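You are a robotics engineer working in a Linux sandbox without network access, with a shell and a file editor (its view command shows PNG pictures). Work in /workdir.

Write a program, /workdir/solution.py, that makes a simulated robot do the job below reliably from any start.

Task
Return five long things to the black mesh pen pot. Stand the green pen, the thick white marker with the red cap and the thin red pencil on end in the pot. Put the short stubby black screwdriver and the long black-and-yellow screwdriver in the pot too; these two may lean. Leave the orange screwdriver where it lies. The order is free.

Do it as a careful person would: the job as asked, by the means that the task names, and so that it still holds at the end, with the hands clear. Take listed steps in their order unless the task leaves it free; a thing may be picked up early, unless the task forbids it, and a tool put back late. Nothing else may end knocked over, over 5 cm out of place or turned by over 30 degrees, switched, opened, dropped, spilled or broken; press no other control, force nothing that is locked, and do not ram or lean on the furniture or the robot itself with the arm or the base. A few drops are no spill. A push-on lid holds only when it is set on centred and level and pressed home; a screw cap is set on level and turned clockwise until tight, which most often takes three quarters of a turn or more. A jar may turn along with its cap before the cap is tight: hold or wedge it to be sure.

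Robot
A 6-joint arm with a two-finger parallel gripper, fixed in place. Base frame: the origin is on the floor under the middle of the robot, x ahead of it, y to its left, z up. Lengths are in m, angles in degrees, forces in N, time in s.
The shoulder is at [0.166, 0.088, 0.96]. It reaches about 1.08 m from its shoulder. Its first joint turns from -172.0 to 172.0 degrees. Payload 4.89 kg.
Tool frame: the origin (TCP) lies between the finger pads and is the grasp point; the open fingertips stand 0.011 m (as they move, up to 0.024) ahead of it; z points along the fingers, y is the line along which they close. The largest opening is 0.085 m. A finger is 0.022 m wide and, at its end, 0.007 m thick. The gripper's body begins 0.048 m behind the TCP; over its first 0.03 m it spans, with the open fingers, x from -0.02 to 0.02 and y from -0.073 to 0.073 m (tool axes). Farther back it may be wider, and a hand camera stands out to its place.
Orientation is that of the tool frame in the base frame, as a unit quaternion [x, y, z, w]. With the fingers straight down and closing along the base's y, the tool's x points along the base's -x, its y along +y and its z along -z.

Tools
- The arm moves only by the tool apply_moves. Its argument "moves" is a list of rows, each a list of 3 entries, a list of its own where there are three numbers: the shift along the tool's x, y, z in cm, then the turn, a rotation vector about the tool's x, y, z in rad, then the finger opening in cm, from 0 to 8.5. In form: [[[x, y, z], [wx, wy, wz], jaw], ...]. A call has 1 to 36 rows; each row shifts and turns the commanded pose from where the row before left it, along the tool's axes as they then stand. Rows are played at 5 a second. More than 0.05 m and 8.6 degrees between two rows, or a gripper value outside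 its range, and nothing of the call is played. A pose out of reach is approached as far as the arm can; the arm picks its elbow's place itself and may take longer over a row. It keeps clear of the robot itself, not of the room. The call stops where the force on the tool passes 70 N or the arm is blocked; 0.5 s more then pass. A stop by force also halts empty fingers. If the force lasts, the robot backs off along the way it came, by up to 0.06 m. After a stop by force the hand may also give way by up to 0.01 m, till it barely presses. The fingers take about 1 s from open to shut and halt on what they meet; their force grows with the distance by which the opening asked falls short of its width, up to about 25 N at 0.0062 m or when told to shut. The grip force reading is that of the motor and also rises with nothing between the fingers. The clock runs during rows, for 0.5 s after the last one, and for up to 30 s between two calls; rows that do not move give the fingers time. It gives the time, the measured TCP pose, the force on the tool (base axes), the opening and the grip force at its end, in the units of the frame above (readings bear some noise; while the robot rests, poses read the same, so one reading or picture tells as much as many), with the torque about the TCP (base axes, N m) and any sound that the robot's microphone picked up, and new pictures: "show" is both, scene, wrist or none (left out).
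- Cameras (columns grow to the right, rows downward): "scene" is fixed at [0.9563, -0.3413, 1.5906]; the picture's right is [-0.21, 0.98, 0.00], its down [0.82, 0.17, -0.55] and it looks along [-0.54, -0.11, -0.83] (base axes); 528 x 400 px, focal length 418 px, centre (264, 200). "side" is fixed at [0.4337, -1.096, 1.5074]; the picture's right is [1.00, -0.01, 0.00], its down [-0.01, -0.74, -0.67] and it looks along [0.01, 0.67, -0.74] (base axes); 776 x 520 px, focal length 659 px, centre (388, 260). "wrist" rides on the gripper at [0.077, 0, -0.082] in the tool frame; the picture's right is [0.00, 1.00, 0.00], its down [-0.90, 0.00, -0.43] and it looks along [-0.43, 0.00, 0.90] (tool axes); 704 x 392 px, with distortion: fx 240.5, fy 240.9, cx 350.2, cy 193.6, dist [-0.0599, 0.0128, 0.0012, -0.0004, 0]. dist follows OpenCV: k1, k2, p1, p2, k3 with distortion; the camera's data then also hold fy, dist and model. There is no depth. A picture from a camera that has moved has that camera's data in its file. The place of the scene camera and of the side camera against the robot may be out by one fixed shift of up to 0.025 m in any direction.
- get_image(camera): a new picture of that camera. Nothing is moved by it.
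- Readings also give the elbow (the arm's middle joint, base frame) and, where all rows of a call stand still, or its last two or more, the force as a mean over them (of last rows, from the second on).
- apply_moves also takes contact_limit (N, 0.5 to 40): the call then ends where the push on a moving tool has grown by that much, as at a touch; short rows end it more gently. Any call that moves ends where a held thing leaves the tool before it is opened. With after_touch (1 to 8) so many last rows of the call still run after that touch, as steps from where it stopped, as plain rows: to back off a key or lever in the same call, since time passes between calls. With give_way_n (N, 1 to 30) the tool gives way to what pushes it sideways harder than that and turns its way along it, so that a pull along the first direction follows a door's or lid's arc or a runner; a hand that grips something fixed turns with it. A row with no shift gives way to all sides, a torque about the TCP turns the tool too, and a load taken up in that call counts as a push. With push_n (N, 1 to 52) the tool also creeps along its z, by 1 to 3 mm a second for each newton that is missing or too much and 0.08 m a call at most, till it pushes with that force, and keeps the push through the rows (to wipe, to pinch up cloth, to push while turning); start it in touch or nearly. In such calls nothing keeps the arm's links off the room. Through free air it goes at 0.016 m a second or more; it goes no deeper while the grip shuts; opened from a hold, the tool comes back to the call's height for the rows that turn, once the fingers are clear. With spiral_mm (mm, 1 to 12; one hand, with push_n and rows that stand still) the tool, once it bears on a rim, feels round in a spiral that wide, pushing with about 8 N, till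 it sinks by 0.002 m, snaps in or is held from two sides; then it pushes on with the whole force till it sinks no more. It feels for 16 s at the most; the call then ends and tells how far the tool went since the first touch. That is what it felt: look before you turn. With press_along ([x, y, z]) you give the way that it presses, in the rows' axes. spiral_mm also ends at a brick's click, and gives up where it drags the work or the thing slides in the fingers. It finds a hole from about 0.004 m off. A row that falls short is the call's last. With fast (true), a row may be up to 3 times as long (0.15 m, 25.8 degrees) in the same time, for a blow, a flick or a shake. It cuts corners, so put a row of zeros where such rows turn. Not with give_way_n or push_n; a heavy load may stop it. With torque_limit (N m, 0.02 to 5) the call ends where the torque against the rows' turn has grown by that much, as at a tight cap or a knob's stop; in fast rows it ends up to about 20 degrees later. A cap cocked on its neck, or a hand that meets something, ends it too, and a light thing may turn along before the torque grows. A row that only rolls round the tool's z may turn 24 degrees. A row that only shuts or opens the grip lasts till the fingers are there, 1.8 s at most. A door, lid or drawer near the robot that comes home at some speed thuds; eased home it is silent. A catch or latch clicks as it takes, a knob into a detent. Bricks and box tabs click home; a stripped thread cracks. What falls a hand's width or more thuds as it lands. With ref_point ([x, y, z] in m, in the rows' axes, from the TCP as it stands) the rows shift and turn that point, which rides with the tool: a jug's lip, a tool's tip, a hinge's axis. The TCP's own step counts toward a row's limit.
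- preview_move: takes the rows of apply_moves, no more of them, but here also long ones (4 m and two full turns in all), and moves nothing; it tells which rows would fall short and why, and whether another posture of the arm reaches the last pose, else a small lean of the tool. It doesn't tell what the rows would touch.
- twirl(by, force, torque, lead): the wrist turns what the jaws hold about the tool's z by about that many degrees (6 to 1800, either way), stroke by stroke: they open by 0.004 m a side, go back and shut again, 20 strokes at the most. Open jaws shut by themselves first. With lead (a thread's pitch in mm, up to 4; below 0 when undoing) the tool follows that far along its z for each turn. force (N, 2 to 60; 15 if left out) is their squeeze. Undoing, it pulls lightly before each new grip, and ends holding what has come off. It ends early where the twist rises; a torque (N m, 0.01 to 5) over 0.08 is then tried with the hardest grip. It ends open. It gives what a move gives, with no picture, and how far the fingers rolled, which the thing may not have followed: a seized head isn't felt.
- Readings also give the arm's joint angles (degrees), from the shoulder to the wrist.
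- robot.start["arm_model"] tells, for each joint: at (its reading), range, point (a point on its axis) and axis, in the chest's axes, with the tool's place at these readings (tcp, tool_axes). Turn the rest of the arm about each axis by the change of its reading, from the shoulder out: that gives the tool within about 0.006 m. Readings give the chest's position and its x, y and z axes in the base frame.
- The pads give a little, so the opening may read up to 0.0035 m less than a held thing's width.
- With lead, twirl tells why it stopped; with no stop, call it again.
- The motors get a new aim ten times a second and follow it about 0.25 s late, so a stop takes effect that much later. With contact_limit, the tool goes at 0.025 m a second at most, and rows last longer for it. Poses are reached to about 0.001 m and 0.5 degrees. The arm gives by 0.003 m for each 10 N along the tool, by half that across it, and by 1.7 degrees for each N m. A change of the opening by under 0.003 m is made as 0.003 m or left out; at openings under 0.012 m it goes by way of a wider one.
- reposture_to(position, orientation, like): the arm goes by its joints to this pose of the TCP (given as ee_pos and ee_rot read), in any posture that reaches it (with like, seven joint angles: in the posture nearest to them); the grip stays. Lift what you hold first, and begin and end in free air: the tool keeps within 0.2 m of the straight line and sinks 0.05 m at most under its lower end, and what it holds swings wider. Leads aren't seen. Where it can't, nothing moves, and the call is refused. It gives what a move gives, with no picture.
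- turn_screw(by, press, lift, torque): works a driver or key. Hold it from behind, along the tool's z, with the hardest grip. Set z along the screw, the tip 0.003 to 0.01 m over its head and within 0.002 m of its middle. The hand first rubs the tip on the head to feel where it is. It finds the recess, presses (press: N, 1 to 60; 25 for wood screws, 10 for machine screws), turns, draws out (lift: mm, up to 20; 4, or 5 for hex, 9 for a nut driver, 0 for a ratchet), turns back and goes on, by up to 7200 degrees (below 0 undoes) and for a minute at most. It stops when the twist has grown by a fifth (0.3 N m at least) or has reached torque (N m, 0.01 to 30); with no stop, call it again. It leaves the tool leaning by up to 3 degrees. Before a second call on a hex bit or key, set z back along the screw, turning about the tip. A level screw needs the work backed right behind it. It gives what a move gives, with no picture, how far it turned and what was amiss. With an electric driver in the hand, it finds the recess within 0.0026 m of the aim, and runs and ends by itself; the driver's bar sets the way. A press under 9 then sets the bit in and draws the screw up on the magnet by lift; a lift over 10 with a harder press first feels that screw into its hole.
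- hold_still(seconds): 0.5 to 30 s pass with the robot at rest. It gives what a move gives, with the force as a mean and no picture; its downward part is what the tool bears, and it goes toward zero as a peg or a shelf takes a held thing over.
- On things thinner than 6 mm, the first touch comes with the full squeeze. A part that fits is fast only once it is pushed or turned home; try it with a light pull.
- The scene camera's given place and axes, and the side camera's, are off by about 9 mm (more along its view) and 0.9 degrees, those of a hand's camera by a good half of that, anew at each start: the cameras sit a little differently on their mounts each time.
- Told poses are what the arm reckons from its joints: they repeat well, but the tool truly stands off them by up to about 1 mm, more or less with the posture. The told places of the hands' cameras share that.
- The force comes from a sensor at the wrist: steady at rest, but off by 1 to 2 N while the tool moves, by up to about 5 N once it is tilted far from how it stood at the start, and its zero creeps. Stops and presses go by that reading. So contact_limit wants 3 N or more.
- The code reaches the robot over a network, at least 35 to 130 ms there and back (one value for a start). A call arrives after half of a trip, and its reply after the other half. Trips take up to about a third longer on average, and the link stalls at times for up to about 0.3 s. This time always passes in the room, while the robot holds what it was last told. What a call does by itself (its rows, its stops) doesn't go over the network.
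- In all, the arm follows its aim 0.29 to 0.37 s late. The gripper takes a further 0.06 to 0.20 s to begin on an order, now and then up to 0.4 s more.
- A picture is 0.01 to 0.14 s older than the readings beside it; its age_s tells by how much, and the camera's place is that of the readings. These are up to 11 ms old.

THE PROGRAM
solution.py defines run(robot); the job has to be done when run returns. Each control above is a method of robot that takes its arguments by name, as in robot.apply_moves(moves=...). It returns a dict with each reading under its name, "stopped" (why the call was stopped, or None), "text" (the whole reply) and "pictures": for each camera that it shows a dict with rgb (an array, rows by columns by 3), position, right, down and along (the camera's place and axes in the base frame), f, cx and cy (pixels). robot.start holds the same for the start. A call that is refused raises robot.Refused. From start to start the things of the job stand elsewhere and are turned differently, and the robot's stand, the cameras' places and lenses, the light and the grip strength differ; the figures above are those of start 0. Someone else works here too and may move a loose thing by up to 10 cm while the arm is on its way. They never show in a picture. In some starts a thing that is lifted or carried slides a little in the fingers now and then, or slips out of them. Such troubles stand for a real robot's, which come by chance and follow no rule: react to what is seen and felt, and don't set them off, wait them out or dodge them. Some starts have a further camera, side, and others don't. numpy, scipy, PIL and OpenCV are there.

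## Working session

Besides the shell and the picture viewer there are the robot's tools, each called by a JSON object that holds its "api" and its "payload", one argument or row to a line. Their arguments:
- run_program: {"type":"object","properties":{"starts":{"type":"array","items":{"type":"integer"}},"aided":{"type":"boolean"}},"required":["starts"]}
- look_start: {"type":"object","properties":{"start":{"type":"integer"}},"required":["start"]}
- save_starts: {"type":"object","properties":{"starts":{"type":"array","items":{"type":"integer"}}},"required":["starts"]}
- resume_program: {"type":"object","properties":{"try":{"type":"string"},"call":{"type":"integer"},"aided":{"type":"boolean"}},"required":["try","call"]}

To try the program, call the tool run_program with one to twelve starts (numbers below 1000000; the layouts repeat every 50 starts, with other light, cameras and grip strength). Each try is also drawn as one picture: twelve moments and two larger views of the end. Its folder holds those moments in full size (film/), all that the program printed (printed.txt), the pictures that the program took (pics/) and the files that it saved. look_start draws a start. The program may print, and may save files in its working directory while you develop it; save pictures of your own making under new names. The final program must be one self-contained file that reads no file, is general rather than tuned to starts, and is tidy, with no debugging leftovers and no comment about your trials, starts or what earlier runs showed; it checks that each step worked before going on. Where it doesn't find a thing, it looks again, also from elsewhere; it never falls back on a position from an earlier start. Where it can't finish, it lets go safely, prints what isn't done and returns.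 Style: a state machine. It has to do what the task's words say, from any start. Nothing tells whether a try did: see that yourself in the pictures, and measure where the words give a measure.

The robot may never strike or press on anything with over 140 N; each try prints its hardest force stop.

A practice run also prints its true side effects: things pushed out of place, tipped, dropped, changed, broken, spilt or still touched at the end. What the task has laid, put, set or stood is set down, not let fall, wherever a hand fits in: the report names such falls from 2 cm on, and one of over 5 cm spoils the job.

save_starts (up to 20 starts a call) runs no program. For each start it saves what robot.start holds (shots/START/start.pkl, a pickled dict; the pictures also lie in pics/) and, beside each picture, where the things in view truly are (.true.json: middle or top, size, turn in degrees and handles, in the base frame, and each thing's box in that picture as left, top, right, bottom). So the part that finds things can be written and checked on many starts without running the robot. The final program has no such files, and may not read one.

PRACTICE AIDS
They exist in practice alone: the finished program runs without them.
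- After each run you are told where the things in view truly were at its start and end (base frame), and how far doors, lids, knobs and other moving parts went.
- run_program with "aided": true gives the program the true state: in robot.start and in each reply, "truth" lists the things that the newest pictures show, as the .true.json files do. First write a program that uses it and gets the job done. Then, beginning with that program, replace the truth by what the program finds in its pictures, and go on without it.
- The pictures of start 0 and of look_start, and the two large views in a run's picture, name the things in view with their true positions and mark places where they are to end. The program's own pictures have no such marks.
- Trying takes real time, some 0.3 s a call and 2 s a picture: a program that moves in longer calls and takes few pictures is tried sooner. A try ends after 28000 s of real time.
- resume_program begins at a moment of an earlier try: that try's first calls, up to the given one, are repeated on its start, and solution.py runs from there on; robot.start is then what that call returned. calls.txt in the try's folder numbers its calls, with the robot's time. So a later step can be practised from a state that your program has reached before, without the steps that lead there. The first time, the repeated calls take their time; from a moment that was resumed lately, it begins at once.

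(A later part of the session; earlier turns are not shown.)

```bash
cd /workdir && cat src/c_view.py src/c_view2.py src/c_view3.py
```

```text
# ---------------------------------------------------------------- pictures

FINE = 1.2  # pixels either side of an edge at which a finished fit is judged


def colour_maps(rgb):
    """Per pixel: log brightness, how red, green and yellow it is, how coloured at all, and how warm a grey."""
    image = cv2.GaussianBlur(rgb.astype(np.float32), (0, 0), 0.7)
    r, g, b = cv2.split(image)
    top = image.max(axis=2) + 15
    yellow = np.minimum(r, g) - b + np.clip(np.minimum(r, g) - 200, 0, 25)  # in strong light it bleaches
    colours = [r - g - np.maximum(g - b, 0), g - np.maximum(r, b), np.minimum(yellow, 2.2 * yellow - 3.4 * abs(r - g)),
               0.8 * top - 12 - image.min(axis=2)]
    warmth = cv2.GaussianBlur(np.log((r + 12) / (b + 12)), (0, 0), 0.8)
    return cv2.merge([np.log(image.mean(axis=2) + 12)] + [np.maximum(c / top - 0.04, 0) for c in colours] + [warmth])


class View:
    """One picture, with its camera. For the hand camera, tool and gap say how the hand stood."""

    def __init__(self, picture, tool=None, gap=None):
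        self.told = Pose(np.array(picture["position"]),
                         np.column_stack([picture["right"], picture["down"], picture["along"]]))
        self.camera = self.told
        self.tool = tool
        self.focal = np.array([picture["f"], picture.get("fy", picture["f"])])
        self.middle = np.array([picture["cx"], picture["cy"]])
        self.dist = np.array(picture.get("dist", np.zeros(5)), float)
        self.maps = colour_maps(picture["rgb"])
        self.clear = np.zeros(self.maps.shape[:2], np.float32)
        self.clear[2:-2, 2:-2] = 1
        if tool is not None:
            self.cover(hand_outline(gap, tool))

    def mount(self, error):
        """Correct the camera's told place by a shift and a turn along its own axes."""
        self.camera = Pose(self.told.apply(error[:3]), self.told.R @ turn(error[3:6]))
        return self

    def cover(self, solids):
        """Mark what these convex solids hide."""
        for corners in solids:
            pixels = self.project(corners)
            cv2.fillConvexPoly(self.clear, cv2.convexHull(pixels[pixels[:, 0] > -900].astype(np.int32)), 0)

    def without(self, rod):
        """This view with a thing masked."""
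        view, balls = copy.copy(self), rod.spheres()
        rings = balls[:, None, :3] + (balls[:, None, 3:] + MM) * heading(np.arange(8) * 45 * DEG) @ self.camera.R.T
        view.clear = self.clear.copy()
        view.cover(np.concatenate([rings[:-1], rings[1:]], axis=1))
        return view

    def project(self, points):
        local = self.camera.local(points).astype(np.float32)
        depth = np.maximum(local[..., 2], 1e-4)
        x, y = local[..., 0] / depth, local[..., 1] / depth
        k1, k2, p1, p2, k3 = self.dist.tolist()
        r2 = np.minimum(x * x + y * y, 9)
        radial = 1 + r2 * (k1 + r2 * (k2 + r2 * k3))
        pixels = np.stack([x * radial + 2 * p1 * x * y + p2 * (r2 + 2 * x * x),
                           y * radial + 2 * p2 * x * y + p1 * (r2 + 2 * y * y)], -1)
        pixels = (pixels * self.focal + self.middle).astype(np.float32)
        pixels[r2 >= 9] = -1000
        return pixels

    def rays(self, pixels):
        """Directions, in the camera's axes, that these pixels look along."""
        matrix = np.array([[self.focal[0], 0, self.middle[0]], [0, self.focal[1], self.middle[1]], [0, 0, 1]])
        flat = cv2.undistortPointsIter(np.asarray(pixels, float).reshape(-1, 1, 2), matrix, self.dist, None, None,
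                                       (cv2.TERM_CRITERIA_COUNT, 20, 0))[:, 0]
        return np.column_stack([flat, np.ones(len(flat))])

    def on_level(self, rays, height):
        rays = rays @ self.camera.R.T
        return self.camera.p + rays * ((height - self.camera.p[2]) / np.minimum(rays[:, 2:], -0.05))

    def sample(self, points):
        """The colour maps at a two-dimensional array of points, and whether each is in sight."""
        pixels = self.project(points)
        return (cv2.remap(self.maps, pixels, None, cv2.INTER_LINEAR, borderMode=cv2.BORDER_REPLICATE),
                cv2.remap(self.clear, pixels, None, cv2.INTER_NEAREST))

    def sample_round(self, centres, axes, points):
        """The same for points given round each of many axes: along it, towards the camera and sideways."""
        side = unit(np.cross(axes, self.camera.p - centres))
        return self.sample(centres[:, None] + points @ np.stack([axes, np.cross(side, axes), side], axis=1))

    def pixel_size(self, point):
        return np.linalg.norm(point - self.camera.p, axis=-1) / self.focal[0]

    def sees(self, points):
        """The share of these points that is in sight."""
        return float(self.sample(np.atleast_2d(points)[None])[1].mean())


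def level_grid(low, high, height, cell):
    x, y = np.meshgrid(np.arange(low[0], high[0], cell), np.arange(low[1], high[1], cell))
    return np.stack([x, y, np.full_like(x, height)], -1)


def best_views(views, points, count):
    """The views that show these points best: near, from above and unhidden."""
    middle = np.mean(points, axis=0)

    def worth(view):
        steep = max(unit(view.camera.p - middle)[2], 0.3)
        return view.sees(points) ** 2 * steep / view.pixel_size(middle)

    return [view for view in sorted(views, key=worth, reverse=True)[:count] if view.sees(points) > 0.3]


def soft(x, scale):
    return x / np.sqrt(x * x + scale * scale)


def peaks(scores, count, apart):
    """Cells of the highest scores, no two within so many cells."""
    scores, found = scores.copy(), []
    for _ in range(count):
        row, column = np.unravel_index(np.argmax(scores), scores.shape)
        found.append((row, column))
        cv2.circle(scores, (int(column), int(row)), apart, -1.0, -1)
    return found


def climb(score, size, tries=160):
    """Cross-entropy search, from a spread of 1 round zero. score takes rows of offsets and a reach in pixels."""
    random = np.random.default_rng(0)
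    mean, root = np.zeros(size), np.eye(size)
    best = mean
    for reach in (3, 3, 3, 2, 2, 1.5, FINE, FINE, FINE):
        draws = mean + random.standard_normal((tries, size)) @ root.T
        draws[0], draws[1] = mean, best
        order = np.argsort(-score(draws, reach))[:tries // 8]
        best, mean = draws[order[0]], draws[order].mean(axis=0)
        root = np.linalg.cholesky(np.cov(draws[order].T) + 0.15 * root @ root.T)
    return best


# ---------------------------------------------------------------- finding the long things

EDGE_SCALE = np.array([0.2, 0.15, 0.12, 0.1], np.float32)


class Probes:
    """Where to test a picture for a thing.

    Pairs of points lie either side of its outline and of the borders of its bands. A plain edge counts by how much
    sharper it is than what lies just outside it, and any colour but its own counts against the thing.
    Points are given along the axis, towards the camera and sideways.
    """

    def __init__(self, kind, crosswise=1.0):
        rows = []  # point, step along, step sideways, room inside, bulge, map, signed, weight
        crest = []  # point, and the share of each map that may show there

        def colour_at(place):
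            return next((colour for low, high, colour in kind.bands if low <= place / MM <= high), None)

        def pair(point, step, room, colour, weight, bulge=0.0):
            rows.append((*point, *step, room, bulge, colour or LIGHT, colour is not None, weight))

        for place in np.arange(-kind.half + 3 * MM, kind.half - MM, 4 * MM):
            r, colour = float(kind.radius(place)), colour_at(place)
            if abs(kind.radius(place + MM) - kind.radius(place - MM)) < 2 * MM:
                for side in (-1, 1):
                    pair((place, 0, side * r), (0, side), r, colour, 0.25 if kind.bands and colour is None else 1)
            if colour != LIGHT and colour == colour_at(place - 3 * MM) == colour_at(place + 3 * MM):
                crest.append((place, r, 0, *(3.0 * (index == colour) for index in range(WARM + 1))))
        for low, high, colour in kind.bands:
            for place, way in ((low * MM, -1), (high * MM, 1)):
                r = float(kind.radius(place - way * 0.5 * MM))
                for angle in (-0.6, 0, 0.6) if kind.half - abs(place) > 2 * MM else ():
                    pair((place, r * math.cos(angle), r * math.sin(angle)), (way, 0), (high - low) * MM / 2, colour,
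                         1.5 * crosswise)
        for way in (-1, 1):
            end = way * kind.half
            r = float(kind.radius(end))
            for angle in (-0.8, -0.3, 0.3, 0.8) if r > 3 * MM else (0,):
                pair((end, 0, r * math.sin(angle)), (way, 0), 4 * MM, colour_at(end - way * 2 * MM), crosswise,
                     -way * r * math.cos(angle))
        table = np.array(rows, float)
        self.at, self.room, self.bulge = table[:, :3], table[:, 5], np.outer(table[:, 6], [0, 1, 0])
        self.way = np.column_stack([table[:, 3], np.zeros(len(table)), table[:, 4]])
        self.map, self.signed, self.weight = table[:, 7].astype(int), table[:, 8] > 0, table[:, 9]
        self.crest, self.allowed = np.split(np.array(crest), [3], axis=1)

    def score(self, views, centres, axes, reach):
        """For many poses at once: from about 0 on a bare bench to about 1 on the thing itself."""
        count, scale = len(self.at), EDGE_SCALE[self.map]
        index = np.arange(count)
        total = seen = stain = 0
        for view in views:
            step = reach * max(float(view.pixel_size(centres[0])), MM)
            at = self.at + np.sign(axes[0] @ (view.camera.p - centres[0])) * self.bulge
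            values, clear = view.sample_round(centres, axes, np.vstack(
                [at - self.way * np.minimum(step, self.room)[:, None], at + self.way * step, at + 3 * self.way * step,
                 self.crest]))
            inside, outside, beyond = (values[:, index + part * count, self.map] for part in range(3))
            change = soft(inside - outside, scale)
            broadside = np.linalg.norm(np.cross(axes, unit(view.camera.p - centres)), axis=1, keepdims=True)
            both = clear[:, :count] * clear[:, count:2 * count] * np.minimum(2 * broadside, 1) ** 2
            total = total + both * np.where(self.signed, change, 1.5 * (abs(change) - abs(soft(outside - beyond, scale))))
            seen = seen + both
            crest = values[:, 3 * count:]
            foreign = np.maximum(crest[..., TINT] - (crest * self.allowed).sum(axis=2), 0)
            stain = stain + (clear[:, 3 * count:] * soft(foreign, 0.15)).mean(axis=1) / len(views)
        return (total / np.maximum(seen, 1)) @ self.weight / self.weight.sum() - 0.6 * stain


class PlainLikeness:
    """Tells the stubby screwdriver, which has no colour, from a bench as dark as itself.

    Its handle has to show as a rounded body of a warmer grey with a sharp outline, and its shaft as a thin ridge
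    that, unlike a cord, doesn't run on.
    """

    def __init__(self, kind):
        self.outline = Probes(kind, 2)
        s, w = (a.ravel() * MM for a in np.meshgrid(np.arange(-61, 18, 3), np.arange(-24, 25, 3)))
        handle = (s > -kind.half - 2 * MM) & (kind.radius(s) > np.maximum(abs(w), 5 * MM))
        keep = handle | (s < 0) | (abs(w) > 4 * MM)
        self.patch = np.column_stack([s, np.zeros_like(s), w])[keep]
        self.trend = np.linalg.qr(self.patch + [0, 1, 0])[0]
        self.silhouette = unit(self.flat(1.0 * handle[keep]))
        self.line = np.r_[-72:-52:4, -40:0:4, 9:45:3, 54:71:4][:, None] * [MM, 0, 0]
        self.on_shaft = (self.line[:, 0] > 0) & (self.line[:, 0] < kind.half)
        places = np.arange(-42, 2, 4) * MM
        self.flanks = [np.column_stack([places, 0 * places, side * (kind.radius(places) - 1.5 * MM)])
                       for side in (-1, 0, 1)]

    def flat(self, values):
        return values - values @ self.trend @ self.trend.T

    def score(self, views, centres, axes, reach):
        total = seen = 0
        for view in views:
            pixel = float(view.pixel_size(centres[0]))
            beside = np.array([0, 0, 2.5 * MM + reach * pixel])
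            parts = [self.line - beside, self.line, self.line + beside, *self.flanks, self.patch]
            values, clear = view.sample_round(centres, axes, np.vstack(parts))
            cuts = np.cumsum([len(part) for part in parts])[:-1]
            left, line, right, near, crest, far, patch = np.split(values, cuts, axis=1)
            ridge = soft(np.maximum(abs(2 * line - left - right) - abs(left - right), 0)[..., LIGHT], 0.3)
            grey = clear[:, cuts[-1]:] * (patch[..., TINT] < 0.15)
            usual = (grey * patch[..., WARM]).sum(axis=1, keepdims=True) / (grey.sum(axis=1, keepdims=True) + 1e-3)
            warmth = self.flat(grey * (patch[..., WARM] - usual))
            glow = warmth.std(axis=1)
            cues = [warmth @ self.silhouette / np.hypot(glow, 0.008) / math.sqrt(len(self.patch)), glow,
                    soft((crest - (near + far) / 2)[..., LIGHT], 0.2).mean(axis=1),
                    ridge[:, self.on_shaft].mean(axis=1), ridge[:, ~self.on_shaft].mean(axis=1),
                    soft(crest[..., TINT], 0.2).mean(axis=1), self.outline.score([view], centres, axes, reach)]
            broadside = 1.05 - (axes @ unit(view.camera.p - centres[0])) ** 2
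            weight = clear[:, :cuts[-1]].mean(axis=1) ** 6 * broadside ** 2 * MM / pixel
            total, seen = total + weight * np.array(cues), seen + weight
        warm, glow, rounded, shaft, cord, tint, sharp = total / (seen + 0.03)
        return (0.23 * (warm + rounded + shaft) + 0.35 * sharp
                - 0.5 * cord - 3 * np.maximum(glow - 0.06, 0) - np.maximum(tint - 0.1, 0))


PROBES = {kind: Probes(kind) for kind in KINDS}
ON_BENCH = {**PROBES, STUBBY: PlainLikeness(STUBBY)}


def fit_rod(rod, views, judge, pivot, shifts, turns, pull=0.0):
    """The pose near this one that fits the pictures best.

    The rod may shift along the given vectors, and turn about its pivot by the given rotation vectors; their
    lengths are the doubts. pull is what it costs to stray that far.
    """
    def poses(offsets):
        axes = unit(rod.axis + np.cross(offsets[:, len(shifts):] @ turns, rod.axis))
        return rod.at(pivot) + offsets[:, :len(shifts)] @ shifts - pivot * axes, axes

    def score(offsets, reach):
        return judge.score(views, *poses(offsets), reach) - pull * (offsets ** 2).sum(axis=1)

    centres, axes = poses(climb(score, len(shifts) + len(turns))[None])
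    return Rod(rod.kind, centres[0], axes[0], float(judge.score(views, centres, axes, FINE)[0]))


def fit_lying(rod, views):
    views = best_views(views, rod.spheres()[:, :3], 4)
    if not views:
        return Rod(rod.kind, rod.centre, rod.axis)
    along, across = heading(bearing(rod.axis) + np.array([0, math.pi / 2]))
    return fit_rod(rod, views, ON_BENCH[rod.kind], 0, [8 * MM * along, 4 * MM * across], [5 * DEG * UP])


def fit_potted(rod, views, pot):
    """How a thing stands in the pot; it may have rolled round the rim or slipped at its foot."""
    kind, up = rod.kind, np.sign(rod.axis[2])
    random = np.random.default_rng(0)
    play = POT_BORE - kind.radius(-up * (kind.half - 8 * MM))
    feet, at_rim = (np.minimum(spread * np.sqrt(random.random((7000, 1))), 1) * heading(random.random(7000) * math.tau)
                    for spread in (1.1, 2))
    feet, at_rim = play * feet, (POT_BORE - kind.radius(up * (POT_HEIGHT - kind.half))) * at_rim
    axes = unit(at_rim + (POT_HEIGHT - POT_FLOOR) * UP - feet)
    axes[:200] = UP
    centres = pot + feet + POT_FLOOR * UP + kind.half * axes
    scores = PROBES[kind].score(views, centres, up * axes, 3)
    guesses = [rod] + [Rod(kind, centres[i], up * axes[i]) for i in np.argsort(-scores)[:3]]
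    shifts, turns = np.diag([3 * MM, 3 * MM, MM]), 3 * DEG * np.eye(2, 3)
    fits = [fit_rod(guess, views, PROBES[kind], 0, shifts, turns, 0.005) for guess in guesses]
    return max(fits, key=lambda fit: fit.score - min(4 * fit.apart(rod), 0.03 if kind.bands else 0.15))


def guesses_by_colour(kind, views, bench):
    """Poses that put one of the thing's coloured bands on a patch of that colour."""
    height = bench + kind.rest * MM
    bands = [band for band in kind.bands if band[2] != LIGHT and band[1] - band[0] > 10]
    places = [(low + high) * MM / 2 for low, high, _ in bands] + [(bands[0][0] + bands[-1][1]) * MM / 2]
    guesses = []
    for view in views:
        patches = ((view.maps[..., bands[0][2]] > 0.13) & (view.clear > 0)).astype(np.uint8)
        count, labels, stats, _ = cv2.connectedComponentsWithStats(cv2.dilate(patches, np.ones((3, 3), np.uint8)))
        for label in range(1, count):
            if stats[label, cv2.CC_STAT_AREA] < 30:
                continue
            points = view.on_level(view.rays(np.argwhere((labels == label) & (patches > 0))[:, ::-1]), height)
            middle = points.mean(axis=0)
            if len(points) < 8 or np.linalg.norm(middle - view.camera.p) > 3 * (view.camera.p[2] - height):
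                continue
            sizes, ways = np.linalg.eigh(np.cov(points[:, :2].T))
            if (2.5 * MM) ** 2 < sizes[1] < (0.6 * kind.half) ** 2 and sizes[0] < (14 * MM) ** 2:
                angles = bearing(ways[:, 1]) + np.arange(0, 180, 180 if sizes[1] > 9 * sizes[0] else 6) * DEG
                guesses += [best_turn(kind, [view], [middle], places, angles + flip) for flip in (0, math.pi)]
    return guesses


def guesses_by_warmth(kind, views, bench, around, radius):
    """Poses that put the thing's handle on a patch of warmer grey than its surroundings."""
    cell = 3 * MM
    grid = level_grid(around - radius, around + radius, bench + kind.rest * MM, cell)
    total = weights = 0
    for view in views:
        maps, clear = view.sample(grid)
        clear = cv2.erode(clear, np.ones((3, 3))) * (maps[..., TINT] < 0.12)
        usual, share = (cv2.GaussianBlur(layer, (0, 0), 25 * MM / cell) for layer in (maps[..., WARM] * clear, clear))
        weight = clear * unit(view.camera.p - grid)[..., 2] ** 4
        total, weights = total + weight * soft(maps[..., WARM] - usual / (share + 1e-3), 0.03), weights + weight
    warmth = cv2.GaussianBlur(total / (weights + 0.2), (0, 0), 8 * MM / cell)
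    nudges = level_grid((-12 * MM,) * 2, (13 * MM,) * 2, 0, 6 * MM).reshape(-1, 3)
    spots = [(grid[at], best_views(views, grid[at][None], 2)) for at in peaks(warmth, int(50 * radius), 9)]
    return [best_turn(kind, near, spot + nudges, [kind.balance * MM], np.arange(0, 360, 10) * DEG)
            for spot, near in spots if near]


def best_turn(kind, views, spots, places, angles):
    """The best of the lying poses that have one of these places of the thing over one of these spots."""
    centres = np.array([spot - place * heading(angles) for spot in spots for place in places]).reshape(-1, 3)
    axes = np.tile(kind.lying_axis(angles), (len(spots) * len(places), 1))
    scores = ON_BENCH[kind].score(views, centres, axes, 3)
    best = int(np.argmax(scores))
    return Rod(kind, centres[best], axes[best], float(scores[best]))


def find_lying(kind, views, bench, around, radius):
    """The likeliest poses of a thing on the bench within this radius, best first."""
    if kind.bands:
        guesses = guesses_by_colour(kind, views, bench)
    else:
        guesses = guesses_by_warmth(kind, views, bench, around, radius)
    chosen = []
    for guess in sorted(guesses, key=lambda rod: -rod.score):
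        if np.linalg.norm((guess.centre - around)[:2]) < radius and all(guess.apart(rod) > 0.015 for rod in chosen):
            chosen.append(guess)
    return sorted((fit_lying(guess, views) for guess in chosen[:8]), key=lambda rod: -rod.score)


# ---------------------------------------------------------------- finding the pot

POT_RINGS = (0.0988, 0.0115)  # heights of the glints on its rim and on the band round its foot
RING_RADIUS = 0.0395
RING_ANGLES = np.arange(0, 360, 7.5) * DEG
RING_NORMALS = np.tile(heading(RING_ANGLES), (2, 1))
RING_POINTS = RING_RADIUS * RING_NORMALS + np.repeat(POT_RINGS, len(RING_ANGLES))[:, None] * UP


def pot_score(views, places, reach):
    """For many places at once: how plainly the pictures show the pot's two wire rings there."""
    out, rings = RING_NORMALS, RING_POINTS
    weight = np.repeat([1.0, 0.7], len(RING_ANGLES))
    total = seen = 0
    for view in views:
        sight = unit(view.camera.p - places[0] - rings)
        across = unit(np.cross(np.cross(UP, out), sight))
        step = max(1.4 * reach * float(view.pixel_size(places[0] + POT_HEIGHT * UP)), 2.5 * MM)
        values, clear = view.sample(places[:, None] + np.vstack([rings - step * across, rings, rings + step * across]))
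        before, on, after = np.split(values[..., LIGHT], 3, axis=1)
        clear = np.min(np.split(clear, 3, axis=1), axis=0)
        total, seen = total + clear * soft(on - (before + after) / 2, 0.25), seen + clear
    return (total / np.maximum(seen, 1)) @ weight / np.maximum((seen > 0) @ weight, 0.5 * weight.sum())


def fit_pot(place, views):
    """The place near this one that fits the pictures best, and its score."""
    views = best_views(views, place + RING_POINTS, 4)
    if not views:
        return place, 0.0
    shifts = 5 * MM * np.eye(2, 3)
    best = place + climb(lambda offsets, reach: pot_score(views, place + offsets @ shifts, reach), 2) @ shifts
    return best, float(pot_score(views, best[None], FINE)[0])


class EdgeMap:
    """How sharp an edge of each direction the pictures show at each cell of a level plane."""
    CELL = 2 * MM
    WAYS = 12

    def __init__(self, views, around, radius, height):
        self.grid = level_grid(around - radius, around + radius, height, self.CELL)
        total = np.zeros((self.WAYS,) + self.grid.shape[:2], np.float32)
        self.seen = np.zeros(self.grid.shape[:2], np.float32)
        for view in views:
            maps, clear = view.sample(self.grid)
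            weight = (cv2.erode(clear, np.ones((3, 3))) * unit(view.camera.p - self.grid)[..., 2] ** 4)
            weight = weight.astype(np.float32)
            dx, dy = (cv2.Sobel(maps[..., LIGHT].copy(), -1, *order) / 4 for order in ((1, 0), (0, 1)))
            for way in range(self.WAYS):
                c, s = heading(way * math.pi / self.WAYS)[:2].tolist()
                total[way] += weight * (soft(abs(c * dx + s * dy), 0.16) - soft(abs(c * dy - s * dx), 0.16))
            self.seen += weight
        self.edges = np.array([cv2.GaussianBlur(layer, (0, 0), 0.7) for layer in total / (self.seen + 0.3)])

    def ring(self, radius):
        """Mean edge strength along a circle round every cell."""
        cells = np.round(radius * heading(RING_ANGLES)[:, :2] / self.CELL).astype(int)
        ways = np.round(RING_ANGLES / math.pi * self.WAYS).astype(int) % self.WAYS
        pad = int(cells.max())
        edges = np.pad(self.edges, ((0, 0), (pad, pad), (pad, pad)))
        rows, columns = self.seen.shape
        return sum(edges[way, y:y + rows, x:x + columns] for (x, y), way in zip(cells + pad, ways)) / len(ways)


def find_pot(views, bench, around, radius):
    """The place within this radius at which the pictures best show the pot's rings, and its score."""
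    maps = [EdgeMap(views, around, radius + POT_RADIUS, bench + height) for height in POT_RINGS]
    scores = sum(edges.ring(size) for edges in maps for size in (POT_BORE - MM, POT_RADIUS + MM))
    guesses = [maps[0].grid[cell] - POT_RINGS[0] * UP for cell in peaks(scores, 3 + int(10 * radius), 6)]
    return max((fit_pot(guess, views) for guess in guesses), key=lambda fit: fit[1])


# ---------------------------------------------------------------- calibration

def bench_matches(views, bench, search):
    """Pairs of rays, from two views each, that look at the same bit of the bench's mottled top."""
    cell, half = 1.25 * MM, 18
    spots = np.array([view.on_level(np.array([[0, -0.3, 1]]), bench)[0] for view in views])
    grid = level_grid(spots.min(axis=0) - 0.25, spots.max(axis=0) + 0.25, bench, cell)
    margin = half + int(search / cell)
    plans = []
    for view in views:
        maps, clear = view.sample(grid)
        light = maps[..., LIGHT].copy()
        clear *= unit(view.camera.p - grid)[..., 2] > 0.62
        plans.append((soft(cv2.GaussianBlur(light, (0, 0), 1.3) - cv2.GaussianBlur(light, (0, 0), 7), 0.15),
                      cv2.erode(clear, np.ones((2 * half + 9,) * 2), borderValue=0)))
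    matches = []
    for (i, (a, clear_a)), (j, (b, clear_b)) in itertools.combinations(enumerate(plans), 2):
        pairs = []
        for row, column in np.argwhere((clear_a * clear_b)[margin:-margin:half, margin:-margin:half]) * half + margin:
            fit = cv2.matchTemplate(b[row - margin:row + margin + 1, column - margin:column + margin + 1],
                                    a[row - half:row + half + 1, column - half:column + half + 1], cv2.TM_CCOEFF_NORMED)
            _, top, _, (x, y) = cv2.minMaxLoc(fit)
            if top < 0.65 or not (0 < x < fit.shape[1] - 1 and 0 < y < fit.shape[0] - 1):
                continue
            slope = np.array([fit[y, x + 1] - fit[y, x - 1], fit[y + 1, x] - fit[y - 1, x]]) / 2
            skew = (fit[y + 1, x + 1] + fit[y - 1, x - 1] - fit[y + 1, x - 1] - fit[y - 1, x + 1]) / 4
            bend = np.array([[fit[y, x + 1] + fit[y, x - 1] - 2 * top, skew],
                             [skew, fit[y + 1, x] + fit[y - 1, x] - 2 * top]])
            if np.linalg.eigvalsh(bend)[1] < -0.015:
                shift = np.array([x, y]) - (margin - half) - np.linalg.solve(bend, slope)
                pairs.append([grid[row, column], grid[row, column] + np.append(shift * cell, 0)])
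        if pairs:
            pairs = np.array(pairs)
            matches.append((i, j, views[i].rays(views[i].project(pairs[:, 0])),
                            views[j].rays(views[j].project(pairs[:, 1]))))
    return matches


def calibrate(views, bench):
    """The hand camera's mounting error and the bench's height that make the views agree."""
    guess = np.append(np.zeros(6), bench)
    doubt = np.array([6 * MM] * 3 + [0.7 * DEG] * 3 + [0.03])

    def misfit(x, matches):
        for view in views:
            view.mount(x[:6])
        gaps = [views[i].on_level(a, x[6]) - views[j].on_level(b, x[6]) for i, j, a, b in matches]
        return np.concatenate([gap[:, :2].ravel() / MM for gap in gaps] + [(x - guess) / doubt])

    x = guess
    for search, scales in ((0.025, (4, 1.5)), (0.006, (1, 0.5))):
        misfit(x, [])
        matches = bench_matches(views, x[6], search)
        for scale in scales:
            x = least_squares(misfit, x, args=(matches,), loss="cauchy", f_scale=scale, x_scale=doubt).x
    misfit(x, [])
    return x[:6], float(x[6])
```

```bash
cd /workdir && cat src/d_arm.py src/e_room.py src/f_plan.py
```

```text
# ---------------------------------------------------------------- the arm

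class Kinematics:
    """Closed-form model of the six-joint arm, elbow up and wrist unflipped."""

    def __init__(self, start):
        model = start["arm_model"]
        chest = np.array(start["chest position"])
        point = np.array(model["point"]) + chest
        axis = np.array(model["axis"])
        side = axis[1]

        def across(v, direction):
            return np.linalg.norm(v - direction * (v @ direction))

        self.base = point[0]
        self.shoulder_offset = (point[1] - point[0]) @ side
        self.wrist_offset = (point[5] - point[0]) @ side
        self.upper_arm = across(point[3] - point[1], side)
        self.forearm = across(point[4] - point[3], side)
        self.wrist = across(point[6] - point[5], axis[6])
        self.hand = (np.array(model["tcp"]) + chest - point[5]) @ axis[6]
        self.limits = np.delete(np.array(model["range"]), 2, axis=0) * DEG

    def joints(self, pose):
        """Joint angles for a pose, or None if it is out of reach or near a limit."""
        z = pose.R[:, 2]
        centre = pose.p - self.hand * z - self.base
        radius = math.hypot(centre[0], centre[1])
        if radius < self.wrist_offset + 0.1:
            return None
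        q1 = bearing(centre) - math.asin(self.wrist_offset / radius)
        out, side = heading(q1), heading(q1 + math.pi / 2)
        link = unit(np.cross(z, side))
        target = centre - self.wrist * link
        r, h = target @ out, target[2]
        bend = (r * r + h * h - self.upper_arm ** 2 - self.forearm ** 2) / (2 * self.upper_arm * self.forearm)
        if abs(bend) > 0.985 or abs(z @ side) > 0.94:
            return None
        q3 = math.acos(bend)
        q2 = math.atan2(r, h) - math.atan2(self.forearm * math.sin(q3), self.upper_arm + self.forearm * bend)
        q = np.array([q1, q2, q3, q2 + q3 - math.atan2(-link[2], link @ out), math.acos(z @ side),
                      math.atan2(link @ pose.R[:, 1], -link @ pose.R[:, 0])])
        inside = np.all(q > self.limits[:, 0] + DEG) and np.all(q < self.limits[:, 1] - DEG)
        return q if inside else None

    def forward(self, q):
        """The tool's pose, and the arm's links as rows of (x, y, z, radius)."""
        out, side = heading(q[0]), heading(q[0] + math.pi / 2)
        elbow = self.base + self.upper_arm * (math.sin(q[1]) * out + math.cos(q[1]) * UP)
        wrist = elbow + self.forearm * (math.sin(q[1] + q[2]) * out + math.cos(q[1] + q[2]) * UP)
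        pitch = q[1] + q[2] - q[3]
        link = math.cos(pitch) * out - math.sin(pitch) * UP
        z = math.cos(q[4]) * side + math.sin(q[4]) * np.cross(side, link)
        x = -math.cos(q[5]) * link - math.sin(q[5]) * np.cross(z, link)
        knuckle = wrist + self.wrist_offset * side
        centre = knuckle + self.wrist * link
        balls = [elbow + self.shoulder_offset * side, *np.linspace(elbow, wrist, 9)[:-1],
                 wrist - 0.02 * side, wrist + 0.06 * side, knuckle - 0.02 * link, knuckle + 0.05 * link,
                 centre - 0.02 * z, centre + 0.03 * z, centre + 0.07 * z]
        radii = [0.065] * 3 + [0.05] * 6 + [0.058] * 5 + [0.048] * 2
        return Pose(centre + self.hand * z, axes_from(z, x)), np.column_stack([balls, radii])


class Trouble(Exception):
    """A step didn't go as planned."""


class FellShort(Trouble):
    """The arm didn't get to where it was sent, though nothing stopped it."""


class Arm:
    """Plays paths of tool poses on the robot and keeps its latest readings."""

    def __init__(self, robot):
        self.robot = robot
        self.kin = Kinematics(robot.start)
        self.opening = WIDE_OPEN
        self.held = None  # what is in the fingers, in the tool frame
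        self.read(robot.start)

    def read(self, reply):
        self.pose = Pose(np.array(reply["ee_pos"]), Rotation.from_quat(reply["ee_rot"]).as_matrix())
        self.gap = reply["finger_gap"]
        self.q = np.delete(np.array(reply["joint angles"]), 2) * DEG

    def load(self):
        """Spheres of the hand and of what it holds, in the tool frame."""
        if self.held is None:
            return hand_spheres(self.opening)
        return np.vstack([hand_spheres(self.gap), self.held.spheres()])

    def follow(self, path, touch=None):
        """One row for each pose of the path. With touch, in N, it ends at a push that hard and returns True."""
        options = {"contact_limit": touch} if touch else {}
        for first in range(0, len(path), 36):
            rows, last = [], self.pose
            for pose in path[first:first + 36]:
                rows.append([(last.local(pose.p) * 100).tolist(), turn_between(last.R, pose.R).tolist(),
                             self.opening * 100])
                last = pose
            reply = self.robot.apply_moves(moves=rows, **options)
            self.read(reply)
            if touch and "as much as was asked" in (reply["stopped"] or ""):
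                return True
            if reply["stopped"]:
                raise Trouble(reply["stopped"])
            if self.held is not None and self.gap < 2 * MM:
                raise Trouble("the fingers are empty")
            distance, angle = self.pose.apart(last)
            if distance > 0.012 or angle > 5 * DEG:
                raise FellShort("the arm fell short of where it was sent")
        return False

    def straight(self, goal, step=0.025, touch=None):
        distance, angle = self.pose.apart(goal)
        count = max(1, math.ceil(distance / step), math.ceil(angle / (200 * step * DEG)))
        return self.follow([self.pose.towards(goal, (i + 1) / count) for i in range(count)], touch)

    def set_opening(self, opening):
        self.opening = min(opening, WIDE_OPEN)
        self.read(self.robot.apply_moves(moves=[[[0, 0, 0], [0, 0, 0], self.opening * 100]]))


# ---------------------------------------------------------------- the room

CLUTTER_HEIGHT = 0.04  # what else lies about near the job is no taller
RAISED = 0.11
STRAY = 0.1  # someone else may have moved a thing this far
STAND_MIDDLE, STAND_HALF, STAND_DROP = np.array([0.025, 0.0]), np.array([0.155, 0.18]), 0.163
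MAST, MAST_RADIUS = np.array([-0.088, -0.13]), 0.055  # the robot's own mast, with the berth that the arm gives it


def place_spheres(spheres, pose):
    return np.column_stack([pose.apply(spheres[:, :3]), spheres[:, 3]])


def gap_between(a, b):
    """Least distance between two sets of spheres."""
    return float((np.linalg.norm(a[:, None, :3] - b[None, :, :3], axis=2) - a[:, None, 3] - b[None, :, 3]).min())


class Room:
    """What is known to stand where, and how clear of it a pose keeps."""

    def __init__(self, kin):
        self.kin = kin
        self.bench = BENCH_HEIGHT
        self.pot = None  # middle of its underside
        self.pot_found = False  # at the latest look for it
        self.lying = {}
        self.potted = {}
        self.last_seen = {}
        self.lookalikes = {kind: [] for kind in KINDS}  # poses at which a thing seemed to be, but couldn't be taken

    def note_lying(self, rod):
        self.lying[rod.kind] = self.last_seen[rod.kind] = rod

    def doubt(self, kind):
        """Have a thing looked for anew, with less trust in what it was taken to be."""
        self.lookalikes[kind].append(self.lying.pop(kind))

    def doubts(self, rod):
        return sum(rod.apart(wrong) < 0.03 for wrong in self.lookalikes[rod.kind])

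    def note_pot(self, place):
        for rod in self.potted.values():
            rod.centre = rod.centre + place - self.pot
        self.pot = place

    def pot_gap(self, spheres, hollow=False):
        if self.pot is None:
            return 1.0
        local = spheres[:, :3] - self.pot
        radius = np.hypot(local[:, 0], local[:, 1])
        sideways = np.maximum(radius - POT_RADIUS, POT_BORE - radius if hollow else 0)
        return float((np.hypot(np.maximum(sideways, 0), np.maximum(local[:, 2] - POT_HEIGHT, 0)) - spheres[:, 3]).min())

    def things_gap(self, spheres, skip=None):
        rods = [rod for kind, rod in {**self.last_seen, **self.potted}.items() if kind is not skip]
        return min([gap_between(spheres, rod.spheres()) for rod in rods], default=1.0)

    def stand_gap(self, spheres):
        beside = np.linalg.norm(np.maximum(abs(spheres[:, :2] - STAND_MIDDLE) - STAND_HALF, 0), axis=1)
        plate = np.hypot(beside, np.maximum(spheres[:, 2] - (self.kin.base[2] - STAND_DROP), 0))
        local = spheres[:, :3] - self.kin.base
        column = np.hypot(np.hypot(local[:, 0], local[:, 1]), np.maximum(local[:, 2], 0)) - 0.08
        return float((np.minimum(plate, column) - spheres[:, 3]).min())

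    def clears_mast(self, q):
        links = self.kin.forward(q)[1]
        return (np.linalg.norm(links[:, :2] - MAST, axis=1) - links[:, 3]).min() > MAST_RADIUS

    def arm_fits(self, pose):
        q = self.kin.joints(pose)
        if q is None:
            return False
        links = self.kin.forward(q)[1]
        return bool((links[:, 2] - links[:, 3]).min() > self.bench + CLUTTER_HEIGHT and self.stand_gap(links) > 0.025
                    and self.clears_mast(q) and min(self.pot_gap(links), self.things_gap(links)) > 0.015)

    def hand_gap(self, pose, opening, skip=None, hollow=False):
        hand = place_spheres(hand_spheres(opening), pose)
        return min(self.pot_gap(hand, hollow), self.things_gap(hand, skip))

    def pot_top(self):
        return max([self.bench + POT_HEIGHT] + [rod.spheres()[:, 2].max() for rod in self.potted.values()])

    def headroom(self, spheres):
        """How far these spheres are above where anything could be in their way."""
        near = True if self.pot is None else (np.linalg.norm(spheres[:, :2] - self.pot[:2], axis=1) - spheres[:, 3]
                                              < POT_RADIUS + STRAY)
        floor = np.where(near, self.pot_top() + 0.02, self.bench + CLUTTER_HEIGHT + 0.02)
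        return float((spheres[:, 2] - spheres[:, 3] - floor).min())

    def above(self, pose, load):
        """The pose straight above this one from which the hand can swing away."""
        return pose.shifted(max(RAISED, -self.headroom(place_spheres(load, pose))) * UP)

    def postures_between(self, start, goal):
        """The wrist turns evenly, while the tool keeps as near to the straight line as it can."""
        even = np.linspace(start, goal, int(abs(goal - start).max() / (3 * DEG)) + 2)
        poses = [self.kin.forward(q)[0] for q in even]
        direct = np.linspace(poses[0].p, poses[-1].p, len(even))
        for share in (1, 0.5):
            line = [self.kin.joints(pose.shifted(share * (p - pose.p))) for pose, p in zip(poses, direct)]
            if all(q is not None and self.clears_mast(q) for q in line) and abs(np.diff(line, axis=0)).max() < 9 * DEG:
                return np.array(line)
        return even

    def swing(self, start, goal, load):
        """A path between two postures, arched over whatever is in the way.

        load holds the spheres of the hand and of what it carries. The path comes in rows of a playable size.
        """
        line = self.postures_between(start, goal)
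        count = len(line)
        by_shoulder = np.clip(line[:, 1:2] / (30 * DEG), 0, 1)  # an upright upper arm leaves it to the elbow
        rise = by_shoulder * [0, -1, 0, -1, 0, 0] + (1 - by_shoulder) * [0, 0, -1, -1, 0, 0]
        need = np.zeros(count)
        for i, q in enumerate(line):
            for need[i] in np.arange(0, 40, 1.0) * DEG:
                pose, links = self.kin.forward(q + need[i] * rise[i])
                spheres = np.vstack([links, place_spheres(load, pose)])
                if self.headroom(spheres) >= 0 and self.stand_gap(spheres) > 0.02:
                    break
        steps = abs(np.arange(count)[:, None] - np.arange(count))
        arch = np.maximum((need - 0.7 * DEG * steps).max(axis=1), 0)
        corners = np.vstack([start, line + arch[:, None] * rise, goal])
        path, last = [], self.kin.forward(start)[0]
        for a, b in zip(corners, corners[1:]):
            for q in np.linspace(a, b, int(abs(b - a).max() / (0.4 * DEG)) + 2)[1:]:
                pose = self.kin.forward(q)[0]
                distance, angle = last.apart(pose)
                if distance > 0.03 or angle > 6.5 * DEG:
                    path.append(pose)
                    last = pose
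        return path + [self.kin.forward(goal)[0]]


# ---------------------------------------------------------------- planning

HOVER = 0.04  # the last look at a lying thing is taken this far above its grip
TIP_CLEARANCE = 1.2 * MM
RIM_BERTH = 5 * MM  # so that a clip doesn't catch on the rim


@dataclass
class Grip:
    """A way to take a lying thing. The fingers slope towards one of its ends, and the camera looks over it."""
    kind: Kind
    end: int
    place: float
    slant: float
    potting: bool  # that end can go into the pot; else the thing can only be moved

    @property
    def width(self):
        return 2 * float(self.kind.radius(self.place + np.array([-12, 0, 12]) * MM).max())

    @property
    def opening(self):
        return self.width + 0.018

    def pose(self, rod, bench):
        along, c, s = heading(bearing(self.end * rod.axis)), math.cos(self.slant), math.sin(self.slant)
        R = axes_from(c * along - s * UP, s * along + c * UP)
        tips = np.append(rod.at(self.place)[:2], bench + TIP_CLEARANCE + FINGER_HALF_WIDTH * c)
        return Pose(tips - fingertip_reach(self.width) * R[:, 2], R)

    def like(self, other):
        return (self.kind, self.end, self.place) == (other.kind, other.end, other.place)

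    def fits(self, room, rod, margin=5 * MM):
        """Whether the arm gets down to this grip and up again without meeting anything."""
        pose = self.pose(rod, room.bench)
        top = room.above(pose, np.vstack([hand_spheres(self.opening), rod.seen_from(pose).spheres()]))
        return (all(room.arm_fits(pose.towards(top, share)) for share in (0, 0.5, 1))
                and all(room.hand_gap(pose.towards(top, share), self.opening, self.kind) > margin
                        for share in np.linspace(0, 1, 12)))


def potting_grips(kind):
    return [Grip(kind, end, place * MM, slant * DEG, True) for slant in kind.slants for end, place in kind.grips]


def moving_grips(kind):
    places = [kind.balance * MM + share * kind.half for share in (0, 0.25, -0.25, 0.5, -0.5)]
    return [Grip(kind, end, place, slant * DEG, False) for place in places if abs(place) < kind.half - 0.015
            for slant in (90, 75, 60, 45) for end in (1, -1)]


def pose_holding(held, place, point, axis, closing):
    """The tool's pose that puts this place of the held thing at a point, with its axis and the pads set so."""
    R = axes_from(axis, closing) @ axes_from(held.axis, np.array([0.0, 1.0, 0.0])).T
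    return Pose(point - R @ held.at(place), R)


def plan_lift(room, pose, load, kind):
    """Where to lift a thing to: up, and in over the bench as far as the way is free."""
    inward = (room.pot - pose.p) * [1, 1, 0]
    for reach in np.linspace(np.clip(np.linalg.norm(inward) - 0.25, 0, 0.15), 0, 4):
        top = room.above(pose.shifted(reach * unit(inward)), load)
        path = [pose.towards(top, share) for share in np.linspace(0.1, 1, 10)]
        if all(room.arm_fits(step) and room.things_gap(place_spheres(load, step), kind) > 5 * MM for step in path):
            break
    return top


def plan_lay(room, rod, grip):
    """Where to lay a thing, carried in this grip, so that it can then be taken for the pot."""
    kind = rod.kind
    ends = np.array([-1, 1]) * kind.half
    corners = np.vstack([seen.at([-seen.kind.half, seen.kind.half]) for seen in room.last_seen.values()])
    free = cv2.convexHull(corners[:, :2].astype(np.float32))  # the things came from bare bench
    options = []
    for spot in level_grid(rod.centre - 0.24, rod.centre + 0.25, 0, 0.03).reshape(-1, 3):
        for swivel in np.arange(-180, 180, 15) * DEG:
            laid = kind.lying(spot, bearing(rod.axis) + swivel, room.bench)
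            outside = sum(max(0.02 - cv2.pointPolygonTest(free, end[:2].tolist(), True), 0) for end in laid.at(ends))
            options.append((np.linalg.norm(laid.centre - rod.centre) + 0.03 * abs(swivel) + 5 * outside, laid))
    options.sort(key=lambda option: option[0])
    best = [other for other in potting_grips(kind) if other.slant == kind.slants[0] * DEG]
    for _, laid in options[:2500]:
        if room.things_gap(laid.spheres(), kind) < 0.03 or room.pot_gap(laid.spheres()) < 0.05:
            continue
        askew = [kind.lying(laid.centre, bearing(laid.axis) + error * DEG, room.bench) for error in (-12, 12, 0)]
        if grip.fits(room, laid) and any(all(other.fits(room, lie) for lie in askew) for other in best):
            return laid
    return None


@dataclass
class Slot:
    """A way to stand the held thing in the pot: straight down, leaning out at the end unless its foot is broad."""
    radius: float
    angle: float
    hand: float  # the bearing along which the hand reaches in

    def pose(self, pot, held, end, height):
        """The tool's pose with the thing's foot this far above the pot's bottom."""
        kind, out = held.kind, heading(self.angle)
        spare = POT_BORE - RIM_BERTH - self.radius - float(kind.radius(end * (kind.half - POT_HEIGHT + POT_FLOOR)))
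        lean = 0 if kind.radius(end * kind.half) > 8 * MM else math.atan2(spare, POT_HEIGHT - POT_FLOOR)
        lean *= np.interp(height, [0, 0.04], [1, 0])
        girth = float(kind.radius(end * (kind.half - 0.01)))
        entry = min(self.radius, max(POT_BORE - girth - max(0.014, 1.2 * girth), 0))
        foot = pot + np.interp(height, [0.055, 0.09], [self.radius, entry]) * out + (POT_FLOOR + height) * UP
        return pose_holding(held, end * kind.half, foot, -end * (math.cos(lean) * UP + math.sin(lean) * out),
                            heading(self.hand + math.pi / 2))


def plan_slot(room, held, grip, gap, blocked):
    """The slot nearest to the thing's own that leaves room for it and for the hand. Slots in blocked have failed."""
    kind = held.kind
    ahead = bearing(room.pot - room.kin.base) - 8 * DEG
    best, lowest = None, math.inf
    for swivel, inward, hand in sorted(itertools.product(range(-180, 180, 15), (0, 6), (0, -20, 20, -40, 40, -60, 60)),
                                       key=lambda option: abs(option[0]) + abs(option[2])):
        slot = Slot((kind.slot[0] - inward) * MM, ahead + (kind.slot[1] + swivel) * DEG, ahead + hand * DEG)
        cost = abs(swivel) / 20 + inward / 3 + abs(hand) / 30
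        cost += sum(8 * max(0, 1 - np.linalg.norm(slot.radius * heading(slot.angle) - foot) / 0.02) for foot in blocked)
        if cost >= lowest:
            continue
        poses = [slot.pose(room.pot, held, grip.end, height) for height in (0, 0.02, 0.04, 0.055, 0.075, 0.095)]
        top = room.above(poses[2], np.vstack([hand_spheres(gap), held.spheres()]))
        back = backed_off(poses[0])
        if not all(room.arm_fits(pose) for pose in (poses[0], poses[2], top)):
            continue
        hand_room = [place_spheres(hand_spheres(gap + 0.008), pose) for pose in poses + [back, poses[0].towards(back, 0.5)]]
        rim_gap = min(room.pot_gap(spheres, True) for spheres in hand_room)
        hand_gap = min(room.things_gap(spheres, kind) for spheres in hand_room)
        rod_gap = min(room.things_gap(held.moved(pose).spheres(), kind) for pose in poses)
        cost += (2 * max(0, 4 * MM - rim_gap) + max(0, 5 * MM - hand_gap) + max(0, 4 * MM - rod_gap)) / MM
        if cost < lowest and rim_gap > 0:
            best, lowest = slot, cost
    return best


def plan_regrip(room, rod):
    """A grip on the top of a thing that stands in the pot, with the pose for it; None if there is no room."""
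    kind, end = rod.kind, -int(np.sign(rod.axis[2]))
    flat = kind.lying((0, 0), 0, 4 * MM)
    options = []
    for slant, inset, angle in itertools.product((45, 55, 65, 75), (26, 20, 14), range(0, 360, 15)):
        grip = Grip(kind, end, -end * (kind.half - inset * MM), slant * DEG, True)
        held = flat.seen_from(grip.pose(flat, 0))
        pose = pose_holding(held, 0, rod.centre, rod.axis, heading(angle * DEG))
        back = backed_off(pose)
        path = [pose, pose.towards(back, 0.5), *(back.shifted(rise * UP) for rise in (0, 0.02, 0.04, 0.07, RAISED))]
        drawn = drawn_along(pose, rod)
        top = room.above(drawn, np.vstack([hand_spheres(grip.width), held.spheres()]))
        if all(room.arm_fits(step) for step in (pose, back, path[-1], drawn, top)):
            gap = min(room.hand_gap(step, grip.opening, kind, True) for step in path)
            options += [(min(gap / MM, 6) + inset / 5 - slant / 15, grip, pose)] if gap > MM else []
    for _, grip, pose in sorted(options, key=lambda option: -option[0])[:12]:
        if plan_slot(room, rod.seen_from(pose), grip, grip.width, []):
            return grip, pose
    return None


def backed_off(pose):
    return pose.shifted(-0.045 * pose.R[:, 2])


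def drawn_along(pose, rod):
    """The pose that has a potted thing drawn out along itself and a little off the rim."""
    return pose.shifted(POT_HEIGHT * (np.sign(rod.axis[2]) * rod.axis + 0.15 * UP))
```

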